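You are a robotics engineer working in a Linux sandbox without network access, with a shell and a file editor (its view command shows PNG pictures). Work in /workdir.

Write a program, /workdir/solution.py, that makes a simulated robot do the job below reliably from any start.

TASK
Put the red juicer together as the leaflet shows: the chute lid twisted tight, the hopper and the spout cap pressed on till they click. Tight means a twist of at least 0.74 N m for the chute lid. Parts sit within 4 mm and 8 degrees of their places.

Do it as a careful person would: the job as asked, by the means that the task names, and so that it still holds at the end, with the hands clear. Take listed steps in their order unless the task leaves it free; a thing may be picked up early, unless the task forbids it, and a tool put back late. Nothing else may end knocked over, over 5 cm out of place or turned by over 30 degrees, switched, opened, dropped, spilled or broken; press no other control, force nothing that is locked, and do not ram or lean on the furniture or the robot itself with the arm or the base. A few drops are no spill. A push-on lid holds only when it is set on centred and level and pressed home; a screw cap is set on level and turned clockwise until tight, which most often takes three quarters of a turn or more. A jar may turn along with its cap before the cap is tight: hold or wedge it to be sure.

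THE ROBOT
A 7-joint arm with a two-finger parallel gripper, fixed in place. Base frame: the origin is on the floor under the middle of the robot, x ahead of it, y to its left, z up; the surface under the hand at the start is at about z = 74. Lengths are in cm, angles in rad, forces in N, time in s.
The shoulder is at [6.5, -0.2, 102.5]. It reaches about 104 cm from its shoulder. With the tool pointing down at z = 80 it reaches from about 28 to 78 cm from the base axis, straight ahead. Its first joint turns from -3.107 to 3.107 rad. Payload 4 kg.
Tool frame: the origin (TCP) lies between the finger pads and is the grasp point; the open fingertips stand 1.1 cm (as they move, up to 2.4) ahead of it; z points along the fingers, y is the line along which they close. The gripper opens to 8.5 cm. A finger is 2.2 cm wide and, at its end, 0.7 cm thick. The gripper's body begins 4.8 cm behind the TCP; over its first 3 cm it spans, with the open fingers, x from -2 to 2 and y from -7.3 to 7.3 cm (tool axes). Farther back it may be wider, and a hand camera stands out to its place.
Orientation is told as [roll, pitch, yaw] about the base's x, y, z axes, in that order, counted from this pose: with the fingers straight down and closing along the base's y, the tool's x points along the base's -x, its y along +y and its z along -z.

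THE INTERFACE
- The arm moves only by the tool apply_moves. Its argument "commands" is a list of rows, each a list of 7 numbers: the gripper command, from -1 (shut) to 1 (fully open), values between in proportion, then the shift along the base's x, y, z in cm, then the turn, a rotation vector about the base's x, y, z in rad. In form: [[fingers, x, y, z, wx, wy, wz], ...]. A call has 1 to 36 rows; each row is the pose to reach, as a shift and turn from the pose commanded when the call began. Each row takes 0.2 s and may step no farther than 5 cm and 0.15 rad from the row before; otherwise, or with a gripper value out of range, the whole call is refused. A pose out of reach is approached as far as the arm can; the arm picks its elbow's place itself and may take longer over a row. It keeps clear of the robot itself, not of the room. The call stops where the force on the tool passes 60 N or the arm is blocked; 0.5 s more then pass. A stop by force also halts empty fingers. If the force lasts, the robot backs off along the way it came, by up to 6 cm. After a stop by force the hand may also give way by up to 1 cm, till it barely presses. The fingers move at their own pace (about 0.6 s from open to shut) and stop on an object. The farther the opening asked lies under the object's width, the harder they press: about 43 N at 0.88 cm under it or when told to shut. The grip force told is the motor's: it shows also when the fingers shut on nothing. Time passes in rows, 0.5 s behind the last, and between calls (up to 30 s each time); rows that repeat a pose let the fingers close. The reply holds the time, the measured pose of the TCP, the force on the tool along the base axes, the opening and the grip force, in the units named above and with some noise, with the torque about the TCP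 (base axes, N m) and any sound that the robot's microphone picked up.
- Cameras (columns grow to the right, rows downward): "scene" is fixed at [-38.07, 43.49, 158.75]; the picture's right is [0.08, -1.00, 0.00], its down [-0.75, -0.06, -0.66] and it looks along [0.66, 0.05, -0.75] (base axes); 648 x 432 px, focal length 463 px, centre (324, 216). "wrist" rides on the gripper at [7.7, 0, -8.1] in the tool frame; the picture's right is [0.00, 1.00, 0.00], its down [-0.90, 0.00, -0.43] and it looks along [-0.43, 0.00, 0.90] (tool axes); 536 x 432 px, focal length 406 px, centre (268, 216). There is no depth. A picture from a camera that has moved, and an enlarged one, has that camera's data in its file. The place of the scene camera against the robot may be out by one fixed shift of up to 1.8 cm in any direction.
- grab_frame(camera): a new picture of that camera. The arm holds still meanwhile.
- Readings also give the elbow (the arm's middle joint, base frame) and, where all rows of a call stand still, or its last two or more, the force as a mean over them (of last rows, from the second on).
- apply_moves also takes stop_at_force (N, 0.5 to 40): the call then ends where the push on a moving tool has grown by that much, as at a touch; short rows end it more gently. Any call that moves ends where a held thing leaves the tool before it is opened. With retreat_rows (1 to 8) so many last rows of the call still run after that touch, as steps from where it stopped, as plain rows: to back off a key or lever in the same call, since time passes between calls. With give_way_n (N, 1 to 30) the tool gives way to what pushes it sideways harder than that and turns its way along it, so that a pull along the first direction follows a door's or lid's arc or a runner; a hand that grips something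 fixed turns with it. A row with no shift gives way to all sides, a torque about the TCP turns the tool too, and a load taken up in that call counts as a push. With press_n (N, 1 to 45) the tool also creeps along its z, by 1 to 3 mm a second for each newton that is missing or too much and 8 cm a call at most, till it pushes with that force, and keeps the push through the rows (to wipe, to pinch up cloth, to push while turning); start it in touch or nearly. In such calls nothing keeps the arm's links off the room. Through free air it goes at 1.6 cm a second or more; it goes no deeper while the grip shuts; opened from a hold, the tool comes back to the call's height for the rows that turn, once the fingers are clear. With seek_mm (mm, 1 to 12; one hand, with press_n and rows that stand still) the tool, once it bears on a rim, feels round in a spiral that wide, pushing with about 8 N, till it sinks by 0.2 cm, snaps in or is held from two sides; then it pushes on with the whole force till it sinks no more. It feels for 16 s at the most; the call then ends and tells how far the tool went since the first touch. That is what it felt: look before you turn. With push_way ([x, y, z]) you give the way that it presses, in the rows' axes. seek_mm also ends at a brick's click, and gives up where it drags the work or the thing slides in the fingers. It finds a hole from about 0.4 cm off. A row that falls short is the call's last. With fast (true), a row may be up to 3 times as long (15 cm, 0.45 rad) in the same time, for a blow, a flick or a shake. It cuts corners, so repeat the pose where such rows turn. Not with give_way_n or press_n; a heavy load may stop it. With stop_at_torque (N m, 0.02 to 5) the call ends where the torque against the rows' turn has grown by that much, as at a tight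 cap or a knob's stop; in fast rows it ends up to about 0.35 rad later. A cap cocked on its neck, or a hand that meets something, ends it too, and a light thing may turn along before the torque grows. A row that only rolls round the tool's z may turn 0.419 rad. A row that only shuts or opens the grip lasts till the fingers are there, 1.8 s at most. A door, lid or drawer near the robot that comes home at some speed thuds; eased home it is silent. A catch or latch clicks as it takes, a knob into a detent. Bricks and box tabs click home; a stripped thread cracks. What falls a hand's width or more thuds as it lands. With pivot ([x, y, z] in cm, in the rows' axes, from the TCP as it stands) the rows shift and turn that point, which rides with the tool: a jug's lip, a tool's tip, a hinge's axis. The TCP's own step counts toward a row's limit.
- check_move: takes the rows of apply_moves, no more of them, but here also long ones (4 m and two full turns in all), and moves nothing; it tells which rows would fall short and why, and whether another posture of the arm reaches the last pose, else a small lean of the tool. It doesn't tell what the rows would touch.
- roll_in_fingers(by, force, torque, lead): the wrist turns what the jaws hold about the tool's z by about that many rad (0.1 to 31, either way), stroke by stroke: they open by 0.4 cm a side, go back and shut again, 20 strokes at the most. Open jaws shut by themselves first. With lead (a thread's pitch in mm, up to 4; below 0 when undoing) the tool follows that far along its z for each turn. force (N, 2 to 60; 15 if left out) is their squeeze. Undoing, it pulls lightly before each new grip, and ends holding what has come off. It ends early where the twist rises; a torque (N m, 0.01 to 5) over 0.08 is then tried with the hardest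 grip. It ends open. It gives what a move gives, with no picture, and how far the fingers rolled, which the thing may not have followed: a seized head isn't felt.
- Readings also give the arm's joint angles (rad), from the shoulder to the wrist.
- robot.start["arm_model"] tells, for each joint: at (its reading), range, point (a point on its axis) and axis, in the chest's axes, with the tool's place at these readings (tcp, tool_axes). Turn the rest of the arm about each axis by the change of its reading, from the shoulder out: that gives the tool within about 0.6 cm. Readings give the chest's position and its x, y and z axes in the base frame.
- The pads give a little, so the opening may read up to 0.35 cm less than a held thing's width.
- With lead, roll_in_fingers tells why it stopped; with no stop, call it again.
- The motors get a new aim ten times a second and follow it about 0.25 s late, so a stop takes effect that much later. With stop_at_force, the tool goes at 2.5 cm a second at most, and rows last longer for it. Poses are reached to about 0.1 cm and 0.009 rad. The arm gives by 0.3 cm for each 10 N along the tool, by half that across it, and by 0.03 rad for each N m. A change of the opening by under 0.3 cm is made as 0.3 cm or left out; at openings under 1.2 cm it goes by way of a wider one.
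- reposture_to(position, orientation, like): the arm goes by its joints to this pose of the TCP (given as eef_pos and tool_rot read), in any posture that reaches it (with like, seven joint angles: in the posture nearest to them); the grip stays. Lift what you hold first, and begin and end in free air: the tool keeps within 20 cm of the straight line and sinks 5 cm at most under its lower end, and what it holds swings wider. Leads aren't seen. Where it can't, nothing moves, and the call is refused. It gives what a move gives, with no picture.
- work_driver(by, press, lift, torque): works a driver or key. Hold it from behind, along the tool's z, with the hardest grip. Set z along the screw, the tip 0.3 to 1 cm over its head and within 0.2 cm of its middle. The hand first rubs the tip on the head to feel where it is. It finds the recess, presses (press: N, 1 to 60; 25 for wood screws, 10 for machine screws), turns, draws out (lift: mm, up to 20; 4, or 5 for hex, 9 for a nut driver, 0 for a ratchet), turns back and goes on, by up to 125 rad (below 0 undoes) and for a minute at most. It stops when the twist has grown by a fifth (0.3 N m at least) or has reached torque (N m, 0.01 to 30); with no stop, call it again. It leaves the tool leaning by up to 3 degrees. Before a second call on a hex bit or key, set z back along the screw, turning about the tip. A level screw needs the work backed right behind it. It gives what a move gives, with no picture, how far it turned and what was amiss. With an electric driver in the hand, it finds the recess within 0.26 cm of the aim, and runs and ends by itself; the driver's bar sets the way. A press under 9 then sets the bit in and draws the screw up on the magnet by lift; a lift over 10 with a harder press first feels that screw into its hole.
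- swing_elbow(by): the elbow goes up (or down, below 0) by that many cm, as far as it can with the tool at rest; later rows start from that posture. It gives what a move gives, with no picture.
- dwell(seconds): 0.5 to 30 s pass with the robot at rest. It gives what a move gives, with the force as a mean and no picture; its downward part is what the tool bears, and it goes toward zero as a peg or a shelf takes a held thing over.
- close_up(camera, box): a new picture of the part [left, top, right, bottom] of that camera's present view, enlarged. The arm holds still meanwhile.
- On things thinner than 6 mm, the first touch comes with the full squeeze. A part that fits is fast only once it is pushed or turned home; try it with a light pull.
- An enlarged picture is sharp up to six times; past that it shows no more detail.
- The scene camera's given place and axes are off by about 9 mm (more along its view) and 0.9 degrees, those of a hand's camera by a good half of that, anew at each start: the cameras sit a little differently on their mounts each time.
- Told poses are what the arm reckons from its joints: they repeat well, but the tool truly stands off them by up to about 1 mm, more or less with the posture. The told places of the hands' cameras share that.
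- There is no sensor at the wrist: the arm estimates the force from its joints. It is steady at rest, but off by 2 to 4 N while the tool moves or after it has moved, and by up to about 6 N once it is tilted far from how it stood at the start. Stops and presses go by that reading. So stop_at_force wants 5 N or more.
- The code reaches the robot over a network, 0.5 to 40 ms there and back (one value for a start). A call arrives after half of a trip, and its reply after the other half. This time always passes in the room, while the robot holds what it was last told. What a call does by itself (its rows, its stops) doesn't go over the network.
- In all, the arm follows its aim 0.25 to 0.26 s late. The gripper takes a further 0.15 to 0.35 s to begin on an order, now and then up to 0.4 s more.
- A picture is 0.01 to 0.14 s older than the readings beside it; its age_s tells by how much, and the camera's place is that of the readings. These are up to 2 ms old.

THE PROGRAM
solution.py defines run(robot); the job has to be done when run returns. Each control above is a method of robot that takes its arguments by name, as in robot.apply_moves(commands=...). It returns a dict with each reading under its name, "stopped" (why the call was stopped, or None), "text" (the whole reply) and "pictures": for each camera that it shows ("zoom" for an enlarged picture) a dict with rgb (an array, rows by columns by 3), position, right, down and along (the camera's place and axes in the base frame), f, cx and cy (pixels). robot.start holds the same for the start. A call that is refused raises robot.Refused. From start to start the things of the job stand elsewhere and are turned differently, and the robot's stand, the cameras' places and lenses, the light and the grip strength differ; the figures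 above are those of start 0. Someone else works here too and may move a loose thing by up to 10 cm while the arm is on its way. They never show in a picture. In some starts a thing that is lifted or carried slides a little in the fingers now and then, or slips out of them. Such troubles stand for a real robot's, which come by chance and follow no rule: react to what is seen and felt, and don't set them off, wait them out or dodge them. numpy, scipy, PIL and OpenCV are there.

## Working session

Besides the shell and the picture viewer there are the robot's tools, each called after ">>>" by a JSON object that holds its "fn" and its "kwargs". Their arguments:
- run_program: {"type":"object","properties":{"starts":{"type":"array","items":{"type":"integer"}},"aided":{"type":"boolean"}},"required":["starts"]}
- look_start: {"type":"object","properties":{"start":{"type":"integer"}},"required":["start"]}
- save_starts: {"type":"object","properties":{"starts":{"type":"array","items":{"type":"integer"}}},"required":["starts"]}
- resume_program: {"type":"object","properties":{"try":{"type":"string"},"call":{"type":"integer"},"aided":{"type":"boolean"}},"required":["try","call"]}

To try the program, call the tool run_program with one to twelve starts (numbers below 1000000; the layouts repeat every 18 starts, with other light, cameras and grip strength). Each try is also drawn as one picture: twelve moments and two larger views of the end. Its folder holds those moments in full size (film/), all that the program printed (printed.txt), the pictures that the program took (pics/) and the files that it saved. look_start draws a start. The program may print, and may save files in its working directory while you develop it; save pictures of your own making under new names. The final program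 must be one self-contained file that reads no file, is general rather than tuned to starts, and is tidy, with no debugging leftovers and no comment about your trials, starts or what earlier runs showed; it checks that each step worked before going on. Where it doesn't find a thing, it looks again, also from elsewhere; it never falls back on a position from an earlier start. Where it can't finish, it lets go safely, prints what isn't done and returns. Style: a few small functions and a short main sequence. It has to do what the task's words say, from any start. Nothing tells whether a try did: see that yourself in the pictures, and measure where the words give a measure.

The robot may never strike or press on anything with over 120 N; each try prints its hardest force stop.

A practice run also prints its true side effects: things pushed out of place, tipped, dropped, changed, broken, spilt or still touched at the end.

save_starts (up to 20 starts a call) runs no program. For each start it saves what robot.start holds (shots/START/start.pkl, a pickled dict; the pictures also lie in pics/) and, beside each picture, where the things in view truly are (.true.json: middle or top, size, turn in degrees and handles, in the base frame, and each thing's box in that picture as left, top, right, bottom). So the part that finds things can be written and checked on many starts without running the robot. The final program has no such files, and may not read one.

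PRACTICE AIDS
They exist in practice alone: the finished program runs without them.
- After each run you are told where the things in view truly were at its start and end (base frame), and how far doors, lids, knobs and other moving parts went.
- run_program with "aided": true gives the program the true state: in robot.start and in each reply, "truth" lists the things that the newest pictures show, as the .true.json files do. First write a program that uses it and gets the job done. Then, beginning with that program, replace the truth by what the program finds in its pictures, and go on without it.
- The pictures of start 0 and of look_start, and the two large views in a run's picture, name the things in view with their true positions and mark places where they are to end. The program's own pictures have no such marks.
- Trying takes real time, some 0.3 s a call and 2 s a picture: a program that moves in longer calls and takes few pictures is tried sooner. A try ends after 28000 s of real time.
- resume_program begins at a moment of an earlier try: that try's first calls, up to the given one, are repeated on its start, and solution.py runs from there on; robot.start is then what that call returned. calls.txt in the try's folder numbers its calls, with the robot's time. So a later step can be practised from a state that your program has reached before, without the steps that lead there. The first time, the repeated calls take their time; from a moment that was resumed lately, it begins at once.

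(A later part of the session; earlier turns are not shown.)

```bash
cd /workdir && grep -l "left the tool" runs/*/log.txt | while read f; do echo "== $f"; grep -n "left the tool" $f | cut -c1-330; done; ls runs/023_start37; cat runs/023_start37/printed.txt | tail -30
```

```text
== runs/021_start11/log.txt
466: #303 apply 7 [37.45, 43.37, 108.52] [-0.002, -0.004, -2.201] F [0.4, -0.2, 0.2] T [0.02, 0.09, -0.08] w 4.75 0.1 q 0.9 0.6 -0.1 1.0 0.1 1.6 -0.0 ['stopped in row 3: the held thing left the tool; the commanded pose is now the measured one']
== runs/021_start12/log.txt
456: #302 apply 7 [30.92, 39.51, 109.05] [-0.003, -0.001, -2.134] F [0.9, 0.0, -1.1] T [-0.08, -0.02, 0.1] w 4.76 0.1 q 1.0 0.4 -0.0 1.3 -0.0 1.5 0.0 ['stopped in row 4: the held thing left the tool; the commanded pose is now the measured one']
== runs/021_start14/log.txt
142: #104 apply 1 [74.59, -5.99, 76.44] [0.002, -0.002, -2.25] F [-0.9, -1.9, 1.1] T [0.12, 0.12, -0.02] w 3.0 1.7 q -0.0 1.2 0.3 0.7 -0.3 1.2 1.1 ['mean force: [-1.04, -1.9, 1.25]', 'stopped in row 1: the held thing left the tool; the commanded pose is now the measured one']
479: #313 apply 7 [45.7, 20.29, 108.68] [0.0, 0.0, -2.667] F [0.6, -1.4, -2.4] T [0.13, 0.42, -0.36] w 4.69 0.0 q 0.7 0.3 0.3 1.3 -0.1 1.5 0.1 ['stopped in row 3: the held thing left the tool; the commanded pose is now the measured one']
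== runs/021_start16/log.txt
485: #318 apply 7 [28.12, 47.78, 108.48] [0.002, -0.003, -2.007] F [-0.5, -0.2, -1.5] T [0.04, -0.08, 0.12] w 4.77 0.2 q 1.1 0.5 -0.1 1.0 0.0 1.6 -0.0 ['stopped in row 3: the held thing left the tool; the commanded pose is now the measured one']
== runs/021_start17/log.txt
489: #320 apply 7 [33.18, 32.85, 108.72] [0.0, -0.003, -2.261] F [0.4, -2.3, -3.8] T [0.21, -0.09, -0.08] w 4.72 0.1 q 0.7 0.3 -0.2 1.4 0.1 1.5 -0.0 ['stopped in row 3: the held thing left the tool; the commanded pose is now the measured one']
== runs/021_start18/log.txt
83: #63 apply 11 [35.81, 34.26, 96.87] [0.002, -0.001, 2.52] F [1.9, 1.4, -0.6] T [-0.27, 0.29, -0.16] w 0.08 2.3 q 0.9 0.4 0.1 1.6 -0.0 1.1 -1.4 ['heard: thud', 'stopped in row 7: the held thing left the tool; the commanded pose is now the measured one']
84:TROUBLE the arm was stopped: stopped in row 7: the held thing left the tool; the commanded pose is now the measured one
368: #252 apply 13 [38.19, 44.69, 96.75] [-0.004, 0.108, -2.367] F [-0.4, 0.2, 0.5] T [-0.03, 0.07, 0.0] w 0.0 29.1 q 1.0 0.6 0.1 1.4 -0.1 1.1 -0.1 ['stopped in row 8: the held thing left the tool; the commanded pose is now the measured one']
369:TROUBLE the arm was stopped: stopped in row 8: the held thing left the tool; the commanded pose is now the measured one
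560: #370 apply 7 [26.13, 39.77, 109.18] [0.002, 0.004, -2.038] F [0.8, -0.1, -1.6] T [-0.08, 0.24, -0.07] w 4.72 0.0 q 1.1 0.3 -0.0 1.3 0.0 1.5 -0.0 ['stopped in row 4: the held thing left the tool; the commanded pose is now the measured one']
== runs/021_start21/log.txt
483: #315 apply 7 [26.11, 46.82, 109.21] [-0.002, -0.005, -1.977] F [-0.5, -0.6, -1.4] T [0.01, -0.08, -0.14] w 4.76 0.1 q 1.2 0.5 0.1 1.1 -0.1 1.6 0.0 ['stopped in row 4: the held thing left the tool; the commanded pose is now the measured one']
== runs/021_start23/log.txt
470: #315 apply 7 [36.51, 36.32, 109.08] [0.0, -0.004, -2.273] F [-0.8, 0.1, -2.2] T [-0.06, -0.29, 0.0] w 4.75 0.1 q 0.9 0.4 0.0 1.2 -0.0 1.5 0.0 ['stopped in row 4: the held thing left the tool; the commanded pose is now the measured one']
489: #328 apply 18 [46.76, 26.36, 103.42] [0.005, -0.004, -2.377] F [-0.8, -0.3, 0.7] T [0.02, -0.39, -0.01] w 0.0 30.5 q 0.6 0.4 0.1 1.3 -0.0 1.4 0.2 ['stopped in row 11: the held thing left the tool; the commanded pose is now the measured one']
490:TROUBLE the arm was stopped: stopped in row 11: the held thing left the tool; the commanded pose is now the measured one
== runs/021_start25/log.txt
479: #320 apply 7 [22.93, 37.64, 108.53] [0.0, 0.0, -1.993] F [1.9, 1.6, 0.4] T [-0.41, 0.3, 0.06] w 4.75 0.0 q 1.0 0.3 -0.2 1.4 0.0 1.4 -0.0 ['stopped in row 3: the held thing left the tool; the commanded pose is now the measured one']
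== runs/021_start28/log.txt
469: #312 apply 7 [40.18, 32.84, 108.73] [0.0, 0.004, -2.377] F [0.8, -1.0, -0.5] T [0.11, 0.14, 0.02] w 4.68 0.0 q 0.7 0.4 -0.1 1.2 0.0 1.5 -0.0 ['stopped in row 3: the held thing left the tool; the commanded pose is now the measured one']
== runs/021_start31/log.txt
500: #330 apply 7 [48.29, 14.53, 108.79] [0.0, -0.003, -2.81] F [0.1, 0.2, 0.4] T [-0.01, 0.01, -0.02] w 4.76 0.2 q 0.6 0.3 0.3 1.3 -0.1 1.5 0.1 ['stopped in row 3: the held thing left the tool; the commanded pose is now the measured one']
== runs/021_start35/log.txt
296: #201 apply 11 [44.96, 37.61, 101.35] [-0.258, 0.001, -2.374] F [0.0, 0.6, -1.0] T [-0.1, -0.05, 0.17] w 0.0 22.1 q 0.5 0.6 -0.2 1.2 -0.1 1.4 0.1 ['stopped in row 7: the held thing left the tool; the commanded pose is now the measured one']
297:TROUBLE the arm was stopped: stopped in row 7: the held thing left the tool; the commanded pose is now the measured one
== runs/022_start36/log.txt
148: #98 apply 3 [51.21, 39.25, 77.11] [-0.002, 0.002, -2.405] F [0.1, 3.9, -2.9] T [-0.49, 0.24, -0.12] w 3.04 4.0 q 0.7 1.0 0.0 1.2 -0.0 0.9 0.1 ['stopped in row 1: the held thing left the tool; the commanded pose is now the measured one']
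149:Trying again: the arm was stopped: stopped in row 1: the held thing left the tool; the commanded pose is now the measured one.
198: #135 apply 3 [51.31, 39.26, 78.45] [0.0, 0.0, -2.393] F [-0.9, 4.2, -1.6] T [-0.69, 0.18, -0.07] w 2.99 0.7 q 0.8 0.9 0.1 1.2 -0.1 1.0 0.1 ['stopped in row 3: the held thing left the tool; the commanded pose is now the measured one']
199:Trying again: the arm was stopped: stopped in row 3: the held thing left the tool; the commanded pose is now the measured one.
510: #362 apply 7 [25.95, 39.68, 109.28] [0.0, 0.003, -2.037] F [-0.6, 1.9, 0.3] T [-0.24, -0.1, -0.14] w 4.51 0.0 q 1.2 0.3 0.2 1.3 -0.1 1.5 0.1 ['stopped in row 4: the held thing left the tool; the commanded pose is now the measured one']
== runs/022_start39/log.txt
407: #285 apply 7 [25.74, 46.8, 109.09] [0.0, 0.0, -1.969] F [0.7, -0.9, -0.1] T [0.15, 0.1, -0.1] w 4.68 0.1 q 1.2 0.5 0.1 1.1 -0.0 1.6 0.0 ['stopped in row 4: the held thing left the tool; the commanded pose is now the measured one']
== runs/023_start37/log.txt
325: #221 apply 15 [25.83, 47.42, 108.86] [-0.012, 0.016, -2.201] F [-2.4, 1.5, 4.5] T [0.1, -0.02, -0.05] w 0.0 23.7 q 1.1 0.5 -0.1 1.1 0.0 1.6 -0.3 ['stopped in row 15: the held thing left the tool; the commanded pose is now the measured one']
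326:Trying again: the arm was stopped: stopped in row 15: the held thing left the tool; the commanded pose is now the measured one.
== runs/023_start40/log.txt
372: #253 apply 3 [36.22, 57.96, 83.03] [-0.253, 0.0, -2.313] F [-0.4, -0.4, 1.3] T [-0.05, -0.2, 0.02] w 0.0 25.6 q 0.9 1.0 -0.3 1.0 -0.0 1.1 -0.2 ['stopped in row 3: the held thing left the tool; the commanded pose is now the measured one']
373:Trying again: the arm was stopped: stopped in row 3: the held thing left the tool; the commanded pose is now the measured one.
552: #387 apply 7 [38.26, 36.96, 108.65] [0.0, -0.002, -2.292] F [0.1, -0.8, 0.4] T [0.16, 0.01, 0.04] w 4.75 0.1 q 0.8 0.4 -0.1 1.2 0.1 1.5 -0.0 ['stopped in row 3: the held thing left the tool; the commanded pose is now the measured one']
== runs/023_start41/log.txt
422: #299 apply 7 [36.59, 36.23, 109.2] [0.0, -0.002, -2.274] F [-0.9, 1.0, -2.5] T [-0.19, -0.09, 0.02] w 4.74 0.1 q 0.9 0.4 0.1 1.2 -0.0 1.5 0.0 ['stopped in row 4: the held thing left the tool; the commanded pose is now the measured one']
== runs/023_start42/log.txt
420: #297 apply 7 [36.74, 36.19, 108.86] [0.004, -0.005, -2.276] F [2.1, 0.1, -2.2] T [-0.1, 0.35, -0.18] w 4.74 0.1 q 0.9 0.4 -0.0 1.2 0.0 1.5 -0.0 ['stopped in row 3: the held thing left the tool; the commanded pose is now the measured one']
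== runs/023_start43/log.txt
551: #413 apply 7 [22.98, 37.65, 108.73] [0.002, -0.002, -1.992] F [0.1, -0.7, 0.3] T [0.1, 0.06, -0.15] w 4.71 0.0 q 1.0 0.3 -0.2 1.4 0.1 1.5 -0.0 ['stopped in row 3: the held thing left the tool; the commanded pose is now the measured one']
== runs/023_start44/log.txt
446: #323 apply 7 [38.71, 39.02, 106.62] [-0.003, -0.002, -2.269] F [-0.7, 0.9, 0.7] T [-0.17, -0.07, -0.09] w 4.08 0.0 q 0.9 0.5 0.1 1.2 -0.1 1.5 0.0 ['stopped in row 2: the held thing left the tool; the commanded pose is now the measured one']
== runs/023_start45/log.txt
446: #323 apply 7 [43.59, 36.33, 109.03] [0.002, -0.002, -2.374] F [1.2, 1.5, -2.0] T [-0.42, 0.26, -0.25] w 4.68 0.1 q 0.7 0.5 -0.2 1.0 0.1 1.6 -0.1 ['stopped in row 4: the held thing left the tool; the commanded pose is now the measured one']
== runs/023_start46/log.txt
627: #461 apply 7 [39.99, 32.98, 108.77] [0.007, -0.004, -2.368] F [-0.6, -0.6, 0.0] T [0.06, 0.3, -0.17] w 4.67 0.0 q 0.9 0.4 0.2 1.2 -0.1 1.5 0.1 ['stopped in row 3: the held thing left the tool; the commanded pose is now the measured one']
== runs/023_start47/log.txt
552: #412 apply 7 [32.93, 46.84, 108.96] [0.0, -0.002, -2.094] F [0.1, -0.4, -0.2] T [0.09, 0.06, 0.18] w 4.76 0.1 q 1.1 0.6 0.2 0.9 -0.1 1.6 0.1 ['stopped in row 4: the held thing left the tool; the commanded pose is now the measured one']
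== runs/023_start48/log.txt
522: #383 apply 7 [31.27, 39.26, 108.92] [0.001, -0.003, -2.147] F [-1.4, 0.7, -2.0] T [-0.06, -0.26, 0.08] w 4.44 0.1 q 0.9 0.4 -0.1 1.2 0.1 1.5 -0.0 ['stopped in row 3: the held thing left the tool; the commanded pose is now the measured one']
== runs/023_start49/log.txt
708: #523 apply 7 [48.32, 14.36, 109.31] [0.0, -0.003, -2.812] F [-2.1, 0.6, -1.0] T [0.04, -0.38, -0.03] w 4.72 0.0 q 0.2 0.3 -0.2 1.3 0.1 1.5 -0.1 ['stopped in row 4: the held thing left the tool; the commanded pose is now the measured one']
calls.txt
film
film.png
log.pkl
log.txt
pics
printed.txt
solution.py
Trying again: the arm was stopped: stopped in row 15: the held thing left the tool; the commanded pose is now the measured one.
Trying again: the chute lid is not where it should be.
Trying again: the chute lid is not where it should be.
Trying again: the chute lid is not where it should be.
Trying again: the chute lid is not where it should be.
Stopped: the chute lid could not be fitted. Not done: chute lid, feed hopper, food pusher.
```

```bash
cd /workdir && sed -n 312,335p runs/023_start37/log.txt | cut -c1-260; echo; sed -n 362,376p runs/023_start40/log.txt | cut -c1-260; echo; sed -n 76,86p runs/021_start18/log.txt | cut -c1-260; echo; sed -n 360,370p runs/021_start18/log.txt | cut -c1-260; echo;  sed -n 482,491p runs/021_start23/log.txt | cut -c1-260; echo; sed -n 288,298p runs/021_start35/log.txt | cut -c1-260
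```

```text
===== chute lid t 321.8 cpu 67
 #212 apply 13 [55.07, 23.57, 92.43] [0.0, 0.003, -2.263] F [-1.1, -0.3, -1.0] T [-0.01, -0.17, 0.16] w 7.63 0.0 q 0.4 0.7 0.0 1.3 -0.0 1.2 0.4 
 #213 picture 59 set_in grasp locate look
   fit chute lid 0.76 miss [0.04 0.01 0.03] yaw 0 tilt 0
 #214 apply 2 [55.19, 23.49, 87.95] [0.002, 0.002, -2.255] F [-1.7, 0.6, -0.9] T [-0.01, -0.25, 0.18] w 7.63 0.0 q 0.4 0.7 -0.0 1.4 0.0 1.0 0.4 
 #215 apply 1 [55.15, 23.49, 87.81] [0.002, 0.002, -2.265] F [-2.1, 0.7, -0.6] T [-0.04, -0.21, 0.15] w 7.63 0.2 q 0.4 0.7 -0.0 1.4 0.0 1.0 0.4 
 #216 picture 60 set_in grasp locate look
   fit chute lid 0.81 miss [0.05 0.03 0.02] yaw 0 tilt 0
 #217 apply 9 8 [55.12, 23.53, 83.42] [0.002, 0.002, -2.257] F [-0.7, 1.3, 0.8] T [-0.24, -0.11, -0.01] w 7.63 0.0 q 0.4 0.8 -0.0 1.4 0.0 0.9 0.4 
 #218 apply 3 [55.11, 23.53, 83.41] [0.004, 0.002, -2.257] F [-0.6, 1.3, 0.5] T [-0.24, -0.14, -0.04] w 5.61 31.9 q 0.4 0.8 -0.0 1.4 0.0 0.9 0.4 ['mean force: [-0.63, 1.18, 0.85]']
 #219 apply 3 [55.17, 23.53, 85.48] [0.002, -0.002, -2.257] F [-1.5, 0.1, -1.6] T [-0.05, -0.36, 0.01] w 5.61 32.0 q 0.4 0.7 -0.0 1.4 0.0 1.0 0.4 
 #220 picture 61 fit set_in grip look
   fit chute lid 0.85 miss [0.1  0.05 0.14] yaw 0 tilt 0
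 #221 apply 15 [25.83, 47.42, 108.86] [-0.012, 0.016, -2.201] F [-2.4, 1.5, 4.5] T [0.1, -0.02, -0.05] w 0.0 23.7 q 1.1 0.5 -0.1 1.1 0.0 1.6 -0.3 ['stopped in row 15: the held thing left the tool; the commanded pose is now the measured one']
Trying again: the arm was stopped: stopped in row 15: the held thing left the tool; the commanded pose is now the measured one.
 #222 apply 3 [25.86, 47.38, 108.83] [-0.016, 0.016, -2.201] F [-1.5, -0.4, -0.6] T [-0.01, -0.24, 0.13] w 6.76 0.1 q 1.1 0.5 -0.1 1.1 0.0 1.6 -0.3 ['mean force: [-1.29, -0.24, -0.19]', 'heard: thud']
 #223 apply 8 [26.0, 47.08, 119.49] [-0.005, 0.009, -2.199] F [-1.7, 0.5, -0.7] T [-0.1, -0.1, -0.01] w 6.76 0.1 q 1.1 0.5 -0.1 0.6 0.1 2.0 -0.3 ['heard: crash']
 #224 apply 12 [46.21, 23.78, 109.47] [0.0, 0.403, -2.609] F [0.3, -1.2, -2.0] T [0.3, 0.12, 0.2] w 8.53 0.1 q 0.6 0.1 0.1 1.7 -0.0 1.0 0.0 
 #225 apply 1 [46.24, 23.81, 109.35] [0.0, 0.403, -2.609] F [0.6, -1.0, -1.8] T [0.27, 0.15, 0.21] w 8.53 0.0 q 0.6 0.1 0.1 1.7 -0.0 1.0 0.0 
 #226 picture 62 find_again views_round view look
 #227 apply 7 [62.14, 38.74, 109.44] [-0.002, 0.396, -2.543] F [0.4, -1.2, -1.4] T [0.25, -0.02, 0.06] w 8.53 0.0 q 0.6 0.6 0.1 0.9 -0.1 1.2 0.0 
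 #228 apply 1 [62.15, 38.93, 109.26] [-0.002, 0.396, -2.534] F [0.6, 0.0, -1.0] T [0.05, 0.08, 0.08] w 8.53 0.0 q 0.6 0.6 0.1 0.9 -0.1 1.2 0.0 
 #229 apply 1 [62.08, 38.85, 109.31] [0.005, 0.402, -2.541] F [0.7, 1.1, -1.0] T [-0.12, 0.07, 0.11] w 8.53 0.0 q 0.6 0.6 0.1 0.9 -0.1 1.2 0.0 
 #230 apply 1 [62.15, 38.94, 109.48] [-0.002, 0.396, -2.534] F [-0.7, 0.8, -0.8] T [-0.15, -0.07, 0.12] w 8.53 0.1 q 0.6 0.6 0.1 0.9 -0.1 1.2 0.0 

 #245 apply 1 [37.91, 56.47, 89.86] [-0.262, 0.003, -2.315] F [-0.4, -0.5, 1.1] T [-0.05, 0.04, 0.15] w 2.27 0.0 q 0.8 0.9 -0.3 0.9 -0.0 1.3 -0.1 
 #246 apply 1 [37.94, 56.5, 89.71] [-0.262, 0.003, -2.304] F [-1.1, -1.2, 0.8] T [0.13, -0.05, 0.02] w 2.27 0.1 q 0.8 0.9 -0.3 0.9 -0.0 1.3 -0.1 
 #247 picture 65 set_in grasp locate look
   fit cone strainer 0.68 miss [ 0.06  0.04 -0.  ] yaw 0 tilt 0
 #248 apply 3 [36.57, 57.83, 82.65] [-0.261, 0.0, -2.312] F [-2.1, -0.2, 1.3] T [0.03, -0.3, 0.06] w 2.27 0.0 q 0.9 1.0 -0.3 1.0 -0.0 1.1 -0.1 
 #249 apply 1 [36.64, 57.72, 82.75] [-0.261, 0.0, -2.312] F [-1.8, 0.1, 1.3] T [-0.05, -0.24, 0.11] w 2.27 0.1 q 0.8 1.0 -0.3 1.0 -0.0 1.1 -0.1 
 #250 picture 66 set_in grasp locate look
   fit cone strainer 0.70 miss [ 0.08  0.07 -0.  ] yaw 0 tilt 0
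 #251 apply 4 8 [36.25, 57.94, 81.05] [-0.261, 0.0, -2.312] F [-1.3, -1.6, 1.3] T [0.27, -0.19, 0.09] w 2.27 0.1 q 0.9 1.0 -0.3 1.0 -0.0 1.1 -0.1 
 #252 apply 3 [36.26, 57.96, 81.07] [-0.255, 0.0, -2.313] F [-1.6, -0.8, 1.8] T [0.13, -0.2, 0.08] w 0.35 28.8 q 0.9 1.0 -0.3 1.0 -0.0 1.1 -0.2 ['mean force: [-1.57, -1.02, 1.55]']
 #253 apply 3 [36.22, 57.96, 83.03] [-0.253, 0.0, -2.313] F [-0.4, -0.4, 1.3] T [-0.05, -0.2, 0.02] w 0.0 25.6 q 0.9 1.0 -0.3 1.0 -0.0 1.1 -0.2 ['stopped in row 3: the held thing left the tool; the commanded pose is now the measured one']
Trying again: the arm was stopped: stopped in row 3: the held thing left the tool; the commanded pose is now the measured one.
 #254 apply 3 [36.22, 57.96, 83.03] [-0.253, 0.0, -2.313] F [-0.5, -0.4, 1.3] T [-0.05, -0.21, 0.02] w 1.67 0.0 q 0.9 1.0 -0.3 1.0 -0.0 1.1 -0.2 ['mean force: [-0.44, -0.46, 1.23]']
 #255 apply 6 [37.5, 56.77, 91.22] [-0.253, 0.0, -2.313] F [-0.5, 0.3, 0.7] T [-0.12, -0.05, 0.05] w 1.67 0.1 q 0.8 0.9 -0.3 0.9 -0.0 1.3 -0.2 
 #256 apply 18 [58.35, 14.62, 109.41] [0.0, 0.401, -2.868] F [0.5, -0.9, 0.3] T [0.18, 0.19, 0.16] w 8.53 0.1 q 0.2 0.3 -0.0 1.5 0.0 1.0 -0.0 

   SEE near pulp beaker {'centre': [41.1, 43.9, 78.8], 'yaw': 143.0, 'tilt': 0, 'foot_top_z': [74.0, 83.5]}
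 #59 apply 8 8 [41.08, 43.87, 81.8] [-0.002, -0.005, 2.492] F [1.1, 0.6, 1.1] T [-0.16, 0.21, 0.01] w 8.52 0.0 q 0.9 0.8 0.1 1.4 -0.1 0.9 -1.5 
 #60 apply 1 [41.08, 43.87, 81.84] [-0.002, -0.005, 2.499] F [0.9, -0.3, 3.2] T [-0.06, 0.19, -0.01] w 7.72 35.2 q 0.9 0.8 0.1 1.4 -0.1 0.9 -1.5 ['mean force: [0.88, -0.02, 2.16]']
 #61 apply 3 [41.11, 43.92, 83.82] [-0.002, -0.005, 2.499] F [0.9, 0.6, -1.0] T [-0.18, 0.27, -0.09] w 7.72 36.0 q 0.9 0.8 0.1 1.4 -0.1 1.0 -1.5 
 #62 grab_frame wrist
   SEE lifted pulp beaker {'centre': [41.1, 43.9, 80.7], 'yaw': 143.0, 'tilt': 0, 'foot_top_z': [76.0, 85.5]}
   in hand off pulp beaker lifted [ 0.01 -0.06 -0.09] 0
 #63 apply 11 [35.81, 34.26, 96.87] [0.002, -0.001, 2.52] F [1.9, 1.4, -0.6] T [-0.27, 0.29, -0.16] w 0.08 2.3 q 0.9 0.4 0.1 1.6 -0.0 1.1 -1.4 ['heard: thud', 'stopped in row 7: the held thing left the tool; the commanded pose is now the measured one']
TROUBLE the arm was stopped: stopped in row 7: the held thing left the tool; the commanded pose is now the measured one
 #64 grab_frame wrist
   SEE trouble pulp beaker {'centre': [39.0, 42.1, 78.8], 'yaw': 138.0, 'tilt': 0, 'foot_top_z': [74.0, 83.5]}

 #247 grab_frame wrist
   SEE near screw auger {'centre': [52.7, 50.5, 78.4], 'yaw': 134.0, 'tilt': 0, 'foot_top_z': [74.0, 82.8]}
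 #248 apply 6 8 [52.67, 50.51, 82.96] [0.005, 0.103, -2.374] F [1.0, 1.2, 0.4] T [-0.3, 0.27, -0.06] w 4.49 0.1 q 0.9 1.0 0.1 0.9 -0.1 1.1 -0.0 
 #249 apply 1 [52.7, 50.49, 83.01] [0.005, 0.103, -2.375] F [1.3, 1.0, 0.2] T [-0.25, 0.3, -0.08] w 1.89 36.0 q 0.9 1.0 0.1 0.9 -0.1 1.1 -0.0 ['mean force: [1.25, 0.99, 0.25]']
 #250 apply 3 [52.7, 50.5, 84.99] [0.005, 0.103, -2.374] F [1.8, 0.3, -1.9] T [-0.08, 0.33, -0.14] w 1.89 35.7 q 0.9 1.0 0.1 0.9 -0.1 1.2 -0.0 
 #251 grab_frame wrist
   SEE lifted screw auger {'centre': [52.7, 50.5, 80.4], 'yaw': 134.0, 'tilt': 0, 'foot_top_z': [76.0, 84.8]}
   in hand off screw auger lifted [-0.05  0.02 -0.05] 0
 #252 apply 13 [38.19, 44.69, 96.75] [-0.004, 0.108, -2.367] F [-0.4, 0.2, 0.5] T [-0.03, 0.07, 0.0] w 0.0 29.1 q 1.0 0.6 0.1 1.4 -0.1 1.1 -0.1 ['stopped in row 8: the held thing left the tool; the commanded pose is now the measured one']
TROUBLE the arm was stopped: stopped in row 8: the held thing left the tool; the commanded pose is now the measured one
 #253 grab_frame wrist

   SEE near food pusher {'centre': [63.0, 10.9, 79.6], 'yaw': -78.0, 'tilt': 0, 'foot_top_z': [74.0, 85.2]}
 #324 apply 8 8 [63.01, 10.94, 84.33] [-0.002, -0.005, -2.414] F [-0.4, -0.1, 0.9] T [0.02, -0.26, -0.01] w 5.57 0.2 q 0.2 0.8 0.1 1.3 -0.1 1.1 0.6 
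 #325 apply 1 [62.97, 10.91, 84.37] [0.001, -0.003, -2.414] F [-1.3, 1.1, 0.0] T [-0.13, -0.41, -0.05] w 2.95 37.2 q 0.2 0.8 0.1 1.3 -0.1 1.0 0.6 ['mean force: [-1.17, 0.95, 0.17]']
 #326 apply 3 [63.03, 10.95, 86.41] [0.003, -0.002, -2.414] F [-0.8, 2.2, -0.7] T [-0.37, -0.34, -0.14] w 2.95 36.2 q 0.3 0.8 0.1 1.3 -0.1 1.1 0.6 
 #327 grab_frame wrist
   SEE lifted food pusher {'centre': [63.1, 11.0, 81.7], 'yaw': -78.0, 'tilt': 0, 'foot_top_z': [76.1, 87.3]}
   in hand off food pusher lifted [0.06 0.09 0.03] 0
 #328 apply 18 [46.76, 26.36, 103.42] [0.005, -0.004, -2.377] F [-0.8, -0.3, 0.7] T [0.02, -0.39, -0.01] w 0.0 30.5 q 0.6 0.4 0.1 1.3 -0.0 1.4 0.2 ['stopped in row 11: the held thing left the tool; the commanded pose is now the measured one']
TROUBLE the arm was stopped: stopped in row 11: the held thing left the tool; the commanded pose is now the measured one
 #329 grab_frame wrist

 #196 grab_frame wrist
   SEE near cone strainer {'centre': [45.5, 44.5, 76.8], 'yaw': 44.0, 'tilt': 0, 'foot_top_z': [74.0, 79.6]}
 #197 apply 4 8 [48.73, 41.19, 81.09] [-0.258, 0.0, -2.374] F [-0.6, -1.4, 0.6] T [0.2, -0.19, 0.16] w 2.29 0.1 q 0.5 0.9 -0.2 1.2 -0.1 1.0 0.2 
 #198 apply 1 [48.74, 41.18, 81.12] [-0.26, 0.0, -2.374] F [-0.5, -1.4, 0.8] T [0.19, -0.14, 0.14] w 0.39 24.1 q 0.5 0.9 -0.2 1.2 -0.1 1.0 0.2 ['mean force: [-0.54, -1.36, 0.59]']
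 #199 apply 3 [48.68, 41.14, 83.14] [-0.258, 0.0, -2.374] F [-1.3, -0.2, -0.9] T [0.01, -0.42, -0.05] w 0.39 24.2 q 0.5 0.9 -0.2 1.2 -0.1 1.1 0.2 
 #200 grab_frame wrist
   SEE lifted cone strainer {'centre': [45.4, 44.4, 78.8], 'yaw': 45.0, 'tilt': 1, 'foot_top_z': [75.9, 81.7]}
   in hand off cone strainer lifted [-0.09 -0.05 -0.09] 1
 #201 apply 11 [44.96, 37.61, 101.35] [-0.258, 0.001, -2.374] F [0.0, 0.6, -1.0] T [-0.1, -0.05, 0.17] w 0.0 22.1 q 0.5 0.6 -0.2 1.2 -0.1 1.4 0.1 ['stopped in row 7: the held thing left the tool; the commanded pose is now the measured one']
TROUBLE the arm was stopped: stopped in row 7: the held thing left the tool; the commanded pose is now the measured one
 #202 grab_frame wrist
```

View /workdir/runs/023_start37/film.png

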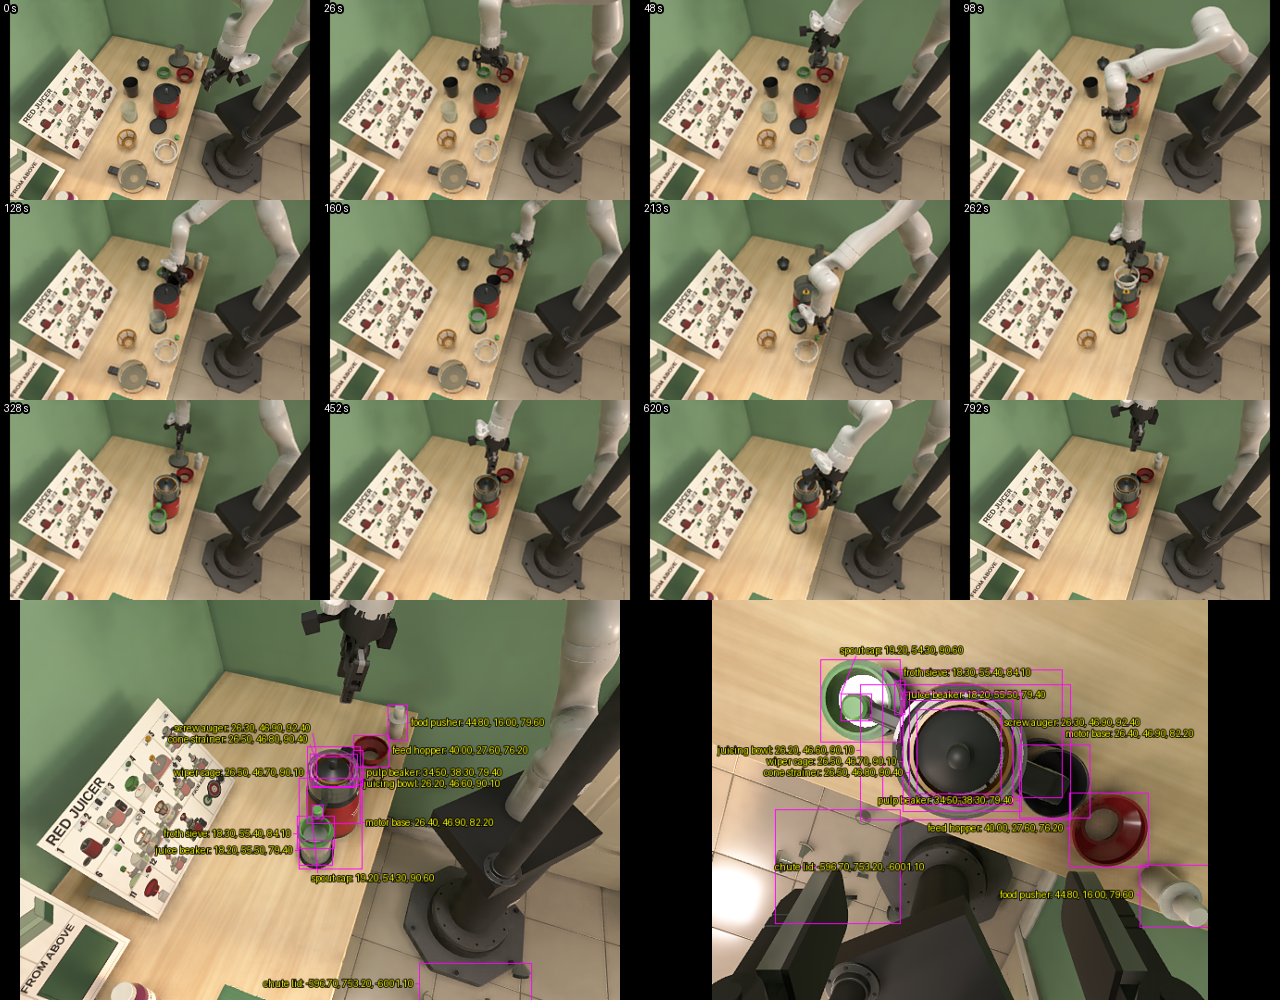

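```bash
cd /workdir && for r in runs/021_start1[1-8] runs/022* runs/023*; do echo "== $r"; awk '/===== shaft seal/{f=1} /===== juicing bowl/{f=0} f' $r/log.txt | grep -E "apply [0-9]+ [0-9] \[|lowered|Trying" | sed -E 's/ q [-0-9. ]+//; s/T \[[^]]*\]//; s/\[-?0\.[0-9]+, -?0\.[0-9]+, -?[0-9.]+\] F/F/; s/; the commanded.*//; s/the push on the tool grew//' | cut -c1-150 | head -7; done
```

```text
== runs/021_start11
 #100 apply 4 8 [53.48, 37.58, 76.62] F [0.5, -0.1, 0.7]  w 5.08 0.1
 #109 apply 13 6 [37.61, 43.34, 89.64] F [1.5, -0.7, 1.7]  w 3.12 7.0
 #110 apply 13 5 [37.6, 43.32, 89.06] F [0.7, -0.7, 2.7]  w 3.12 6.5["stopped in row 9: the force on the tool changed by as much as was asked
== runs/021_start12
 #103 apply 4 8 [58.86, 9.75, 76.54] F [0.2, 0.0, 0.9]  w 5.08 0.0
 #112 apply 13 6 [31.16, 39.57, 89.58] F [-0.3, 0.4, 0.7]  w 3.19 11.1
 #113 apply 12 5 [31.18, 39.6, 89.0] F [-0.3, -0.7, 1.8]  w 3.19 12.2["stopped in row 8: the force on the tool changed by as much as was asked
== runs/021_start14
 #103 apply 4 8 [74.59, -6.0, 76.43] F [-1.1, -2.1, 1.3]  w 5.05 0.0
 #112 apply 13 6 [45.8, 20.35, 89.47] F [-0.6, -0.1, -0.1]  w 3.04 3.5
 #113 apply 12 5 [45.8, 20.35, 88.93] F [-1.0, -0.6, 0.9]  w 3.04 3.8["stopped in row 8: the force on the tool changed by as much as was asked
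== runs/021_start16
 #111 apply 4 8 [70.85, 45.42, 76.82] F [-1.3, -0.9, -1.2]  w 5.01 0.0
 #122 apply 13 6 [27.8, 47.42, 89.75] F [0.8, -0.4, 1.8]  w 3.21 8.0
 #123 apply 12 5 [27.78, 47.38, 89.26] F [0.3, -0.5, 1.9]  w 3.21 8.5["stopped in row 6: the force on the tool changed by as much as was asked
== runs/021_start17
 #97 apply 4 8 [56.82, -2.6, 76.51] F [-0.2, -3.1, 0.8]  w 5.04 0.1
 #105 apply 13 6 [33.07, 32.8, 89.5] F [-0.7, -0.5, -1.3]  w 3.15 5.7
 #106 apply 12 5 [33.13, 32.72, 88.99] F [-1.1, 0.6, 2.0]  w 3.15 5.9["stopped in row 8: the force on the tool changed by as much as was asked
== runs/021_start18
 #129 apply 4 8 [51.32, 39.19, 76.39] F [1.3, 0.5, 1.4]  w 5.01 0.0
 #139 apply 13 6 [25.91, 39.76, 89.27] F [1.4, 1.6, 0.7]  w 3.12 5.8
 #140 apply 12 5 [25.9, 39.75, 88.85] F [1.6, 1.2, 2.0]  w 3.12 6.0["stopped in row 7: the force on the tool changed by as much as was asked
== runs/022_start36
 #96 apply 4 8 [51.22, 39.28, 76.47] F [0.5, 1.5, -0.8]  w 5.04 0.0
Trying again: the arm was stopped: stopped in row 1: the held thing left the tool
 #100 apply 10 6 [51.26, 39.22, 77.05] F [0.8, 1.0, 0.3]  w 3.04 3.9["stopped in row 8: the force on the tool changed by as much as was asked
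 #133 apply 4 8 [51.26, 39.27, 76.44] F [0.6, 2.5, -0.7]  w 5.04 0.1
Trying again: the arm was stopped: stopped in row 3: the held thing left the tool
 #137 apply 10 6 [51.25, 39.3, 77.79] F [-0.8, 3.1, 2.1]  w 2.88 0.2["stopped in row 6: the force on the tool changed by as much as was asked
 #165 apply 4 8 [51.31, 39.34, 76.39] F [1.5, 0.9, -0.4]  w 4.99 0.1
== runs/022_start39
 #92 apply 4 8 [48.9, 10.55, 76.58] F [0.3, 1.0, 0.7]  w 5.11 0.0
 #101 apply 13 6 [25.89, 47.11, 89.69] F [1.0, -1.3, -0.5]  w 3.16 12.3
 #102 apply 12 5 [25.9, 47.14, 89.05] F [1.0, -1.2, 0.2]  w 3.16 12.4["stopped in row 9: the force on the tool changed by as much as was asked
   lowered shaft seal [-0.    0.04 -0.04]
== runs/023_start37
 #98 apply 4 8 [48.56, 10.77, 76.46] F [-1.2, 0.1, 0.3]  w 5.05 0.1
 #106 apply 13 6 [26.32, 46.92, 89.58] F [-0.2, 0.0, 0.7]  w 3.13 13.3
 #107 apply 12 5 [26.33, 46.92, 89.07] F [-1.3, -1.4, 0.3]  w 3.13 13.1["stopped in row 9: the force on the tool changed by as much as was asked
   lowered shaft seal [-0.01 -0.05  0.08]
== runs/023_start38
 #99 apply 5 8 [54.85, 30.21, 76.41] F [-0.2, 1.3, 0.7]  w 4.99 0.0
 #105 apply 13 6 [35.11, 42.6, 92.88] F [-0.2, 1.3, -0.6]  w 3.17 12.7["stopped in row 8: the force on the tool changed by as much as was asked
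 #107 apply 9 6 [35.18, 42.49, 92.47] F [-1.6, 0.0, 0.8]  w 3.2 17.6["stopped in row 5: the force on the tool changed by as much as was asked
 #109 apply 8 6 [35.22, 42.73, 92.68] F [-0.9, 0.0, 0.7]  w 3.2 17.8["stopped in row 2: the force on the tool changed by as much as was asked
 #114 apply 9 6 [35.04, 42.61, 92.46] F [-0.1, -0.4, 0.8]  w 3.2 18.3["stopped in row 4: the force on the tool changed by as much as was asked
 #117 apply 8 6 [34.99, 42.42, 91.97] F [-0.9, -1.3, -0.6]  w 3.2 18.5["stopped in row 5: the force on the tool changed by as much as was asked
 #120 apply 7 6 [34.95, 42.39, 91.88] F [0.2, 1.3, 0.2]  w 3.2 18.8["stopped in row 4: the force on the tool changed by as much as was asked
== runs/023_start40
 #159 apply 4 8 [62.65, -2.64, 76.46] F [-0.2, -0.8, 0.7]  w 5.05 0.1
 #166 apply 13 6 [38.06, 37.02, 89.88] F [0.7, -3.0, 1.6]  w 3.08 15.8
 #167 apply 12 5 [38.08, 37.04, 89.4] F [-0.5, -0.7, 0.3]  w 3.08 15.2["stopped in row 6: the force on the tool changed by as much as was asked
   lowered shaft seal [ 0.04 -0.05  0.12]
== runs/023_start41
 #102 apply 4 8 [61.51, 0.94, 76.47] F [-0.3, -0.7, 0.4]  w 5.0 0.0
 #111 apply 13 6 [36.58, 36.25, 89.56] F [0.4, 0.3, 0.8]  w 3.15 15.7
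 #112 apply 12 5 [36.58, 36.24, 88.97] F [-0.6, 0.8, 0.3]  w 3.15 15.6["stopped in row 8: the force on the tool changed by as much as was asked
   lowered shaft seal [-0.01 -0.04 -0.02]
== runs/023_start42
 #102 apply 4 8 [64.84, 2.38, 76.47] F [0.3, 1.2, 2.0]  w 4.99 0.1
 #109 apply 13 6 [36.58, 36.44, 92.66] F [-0.5, 1.6, 0.8]  w 2.85 11.5["stopped in row 8: the force on the tool changed by as much as was asked
 #111 apply 9 6 [36.73, 36.49, 92.91] F [-1.4, 1.0, 0.5]  w 2.85 11.7["stopped in row 2: the force on the tool changed by as much as was asked
 #113 apply 9 6 [36.66, 36.67, 92.98] F [1.6, -0.3, 1.9]  w 2.85 11.2["stopped in row 3: the force on the tool changed by as much as was asked
 #116 apply 9 6 [36.49, 36.67, 92.99] F [-0.8, -0.8, 0.9]  w 2.85 11.7["stopped in row 3: the force on the tool changed by as much as was asked
 #119 apply 9 6 [36.5, 36.5, 92.72] F [2.2, -3.3, 0.9]  w 2.85 11.5["stopped in row 4: the force on the tool changed by as much as was asked
 #122 apply 9 6 [36.5, 36.25, 89.83] F [1.3, 2.1, 0.8]  w 3.04 21.0
== runs/023_start43
 #106 apply 4 8 [44.34, 11.06, 76.45] F [-0.4, -0.1, 2.1]  w 5.01 0.1
 #112 apply 13 6 [22.96, 37.87, 92.71] F [-0.7, -0.2, 1.0]  w 2.91 13.5["stopped in row 8: the force on the tool changed by as much as was asked
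 #117 apply 9 6 [23.04, 37.81, 92.78] F [-0.5, -0.5, 1.3]  w 2.91 13.6["stopped in row 3: the force on the tool changed by as much as was asked
 #119 apply 9 6 [23.09, 38.11, 92.95] F [-0.6, -0.2, 1.0]  w 2.91 13.9["stopped in row 3: the force on the tool changed by as much as was asked
 #121 apply 9 6 [22.83, 38.11, 92.85] F [0.3, -0.7, 0.7]  w 2.91 14.1["stopped in row 3: the force on the tool changed by as much as was asked
 #126 apply 9 6 [22.8, 37.89, 92.57] F [-0.3, -0.3, -0.2]  w 3.12 20.5["stopped in row 4: the force on the tool changed by as much as was asked
 #128 apply 8 6 [22.89, 37.68, 91.13] F [1.3, -2.7, 0.3]  w 3.12 24.5["stopped in row 7: the force on the tool changed by as much as was asked
== runs/023_start44
 #106 apply 4 8 [67.65, 5.66, 76.39] F [1.3, -0.4, 4.1]  w 5.04 0.0
 #112 apply 13 6 [38.62, 39.21, 89.54] F [-0.9, -0.8, 1.3]  w 3.12 13.9
 #113 apply 12 5 [38.64, 39.2, 88.94] F [-2.1, -0.7, 1.2]  w 3.12 14.3["stopped in row 9: the force on the tool changed by as much as was asked
   lowered shaft seal [ 0.02 -0.   -0.05]
== runs/023_start45
 #106 apply 4 8 [69.2, 1.37, 76.5] F [0.2, -1.8, -0.6]  w 5.05 0.0
 #112 apply 13 6 [43.61, 36.21, 92.57] F [-0.9, -0.5, -1.4]  w 3.07 13.8["stopped in row 8: the force on the tool changed by as much as was asked
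 #115 apply 8 6 [43.77, 36.26, 92.73] F [0.1, -1.0, -2.1]  w 3.07 15.8["stopped in row 3: the force on the tool changed by as much as was asked
 #117 apply 9 6 [43.65, 36.37, 92.9] F [0.6, -0.7, -2.1]  w 3.07 15.4["stopped in row 3: the force on the tool changed by as much as was asked
 #122 apply 9 6 [43.51, 36.5, 93.03] F [1.5, -0.6, -1.1]  w 3.07 15.3["stopped in row 3: the force on the tool changed by as much as was asked
 #126 apply 9 6 [43.54, 36.2, 89.97] F [3.2, -0.5, 1.0]  w 3.07 15.6
 #127 apply 13 5 [43.55, 36.19, 89.02] F [2.5, -1.3, 0.4]  w 3.07 15.4["stopped in row 10: the force on the tool changed by as much as was asked
== runs/023_start46
 #102 apply 4 8 [66.4, -1.06, 76.6] F [0.7, -1.6, 0.5]  w 5.0 0.0
 #108 apply 13 6 [40.08, 32.89, 92.68] F [0.4, -1.4, -1.4]  w 3.16 19.7["stopped in row 8: the force on the tool changed by as much as was asked
 #111 apply 8 6 [40.15, 32.79, 91.64] F [-0.3, -3.0, -0.9]  w 3.21 22.5["stopped in row 6: the force on the tool changed by as much as was asked
 #116 apply 6 6 [40.09, 32.91, 92.05] F [-0.5, -5.8, -0.6]  w 3.21 22.2["stopped in row 2: the force on the tool changed by as much as was asked
 #121 apply 7 6 [39.97, 33.25, 92.28] F [0.4, -1.4, -1.5]  w 3.21 21.4["stopped in row 4: the force on the tool changed by as much as was asked
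 #126 apply 8 6 [39.87, 32.84, 92.57] F [0.0, -0.7, 0.1]  w 3.05 18.0["stopped in row 3: the force on the tool changed by as much as was asked
 #128 apply 8 6 [40.06, 32.72, 90.84] F [3.7, -0.4, -3.4]  w 3.05 18.2["stopped in row 7: the force on the tool changed by as much as was asked
== runs/023_start47
 #108 apply 5 8 [53.26, 37.36, 76.44] F [0.2, -1.4, 0.1]  w 5.0 0.2
 #114 apply 13 6 [32.96, 46.94, 90.7] F [-1.0, -1.2, -0.7]  w 3.16 16.9["stopped in row 12: the force on the tool changed by as much as was asked
 #118 apply 4 6 [33.16, 46.89, 90.89] F [-3.3, -2.6, 1.0]  w 3.13 16.4["stopped in row 3: the force on the tool changed by as much as was asked
 #123 apply 5 6 [33.11, 46.95, 91.34] F [-1.3, -1.4, -1.6]  w 3.13 16.5["stopped in row 3: the force on the tool changed by as much as was asked
 #128 apply 6 6 [32.99, 46.95, 91.74] F [-0.2, -2.1, -1.8]  w 3.13 16.8["stopped in row 3: the force on the tool changed by as much as was asked
 #133 apply 7 6 [32.94, 46.89, 92.09] F [0.4, -1.0, -3.0]  w 3.13 16.5["stopped in row 3: the force on the tool changed by as much as was asked
 #136 apply 8 6 [32.99, 46.81, 91.98] F [1.1, 3.4, -1.9]  w 3.13 16.6["stopped in row 3: the force on the tool changed by as much as was asked
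== runs/023_start48
 #102 apply 4 8 [59.04, 9.74, 76.5] F [-0.6, 1.9, 0.2]  w 5.04 0.1
 #108 apply 13 6 [31.2, 39.5, 91.69] F [-2.1, 0.4, 0.0]  w 3.04 12.4["stopped in row 10: the force on the tool changed by as much as was asked
 #113 apply 6 6 [31.36, 39.58, 92.08] F [-1.5, -0.1, -0.6]  w 3.04 12.6["stopped in row 3: the force on the tool changed by as much as was asked
 #115 apply 7 6 [31.44, 39.74, 92.53] F [-2.6, 1.5, -0.5]  w 3.04 12.9["stopped in row 3: the force on the tool changed by as much as was asked
 #119 apply 8 6 [31.23, 39.68, 92.59] F [0.9, -0.4, -0.5]  w 3.04 12.5["stopped in row 3: the force on the tool changed by as much as was asked
 #122 apply 9 6 [31.24, 39.58, 92.5] F [2.1, 3.4, -2.4]  w 3.04 12.8["stopped in row 3: the force on the tool changed by as much as was asked
 #127 apply 8 6 [31.28, 39.48, 92.56] F [-0.9, 2.3, -0.4]  w 3.04 12.6["stopped in row 3: the force on the tool changed by as much as was asked
== runs/023_start49
 #126 apply 4 8 [66.85, -12.3, 76.52] F [-0.8, 1.9, -0.1]  w 5.0 0.0
 #135 apply 13 6 [48.48, 14.52, 92.66] F [-0.1, -0.5, -1.4]  w 3.11 15.6["stopped in row 8: the force on the tool changed by as much as was asked
 #137 apply 8 6 [48.73, 14.65, 92.91] F [-1.0, 1.3, -1.3]  w 3.17 20.4["stopped in row 2: the force on the tool changed by as much as was asked
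 #142 apply 9 6 [48.64, 14.64, 92.76] F [-1.8, 1.1, 1.6]  w 3.17 20.7["stopped in row 4: the force on the tool changed by as much as was asked
 #145 apply 9 6 [48.44, 14.58, 91.83] F [-1.6, -1.3, -1.7]  w 3.17 20.4["stopped in row 6: the force on the tool changed by as much as was asked
 #147 apply 6 6 [48.37, 14.54, 91.47] F [-0.3, -0.6, -2.6]  w 3.17 20.4["stopped in row 4: the force on the tool changed by as much as was asked
 #152 apply 5 6 [48.47, 14.4, 91.61] F [-2.1, 3.5, -1.5]  w 3.17 20.4["stopped in row 3: the force on the tool changed by as much as was asked
```

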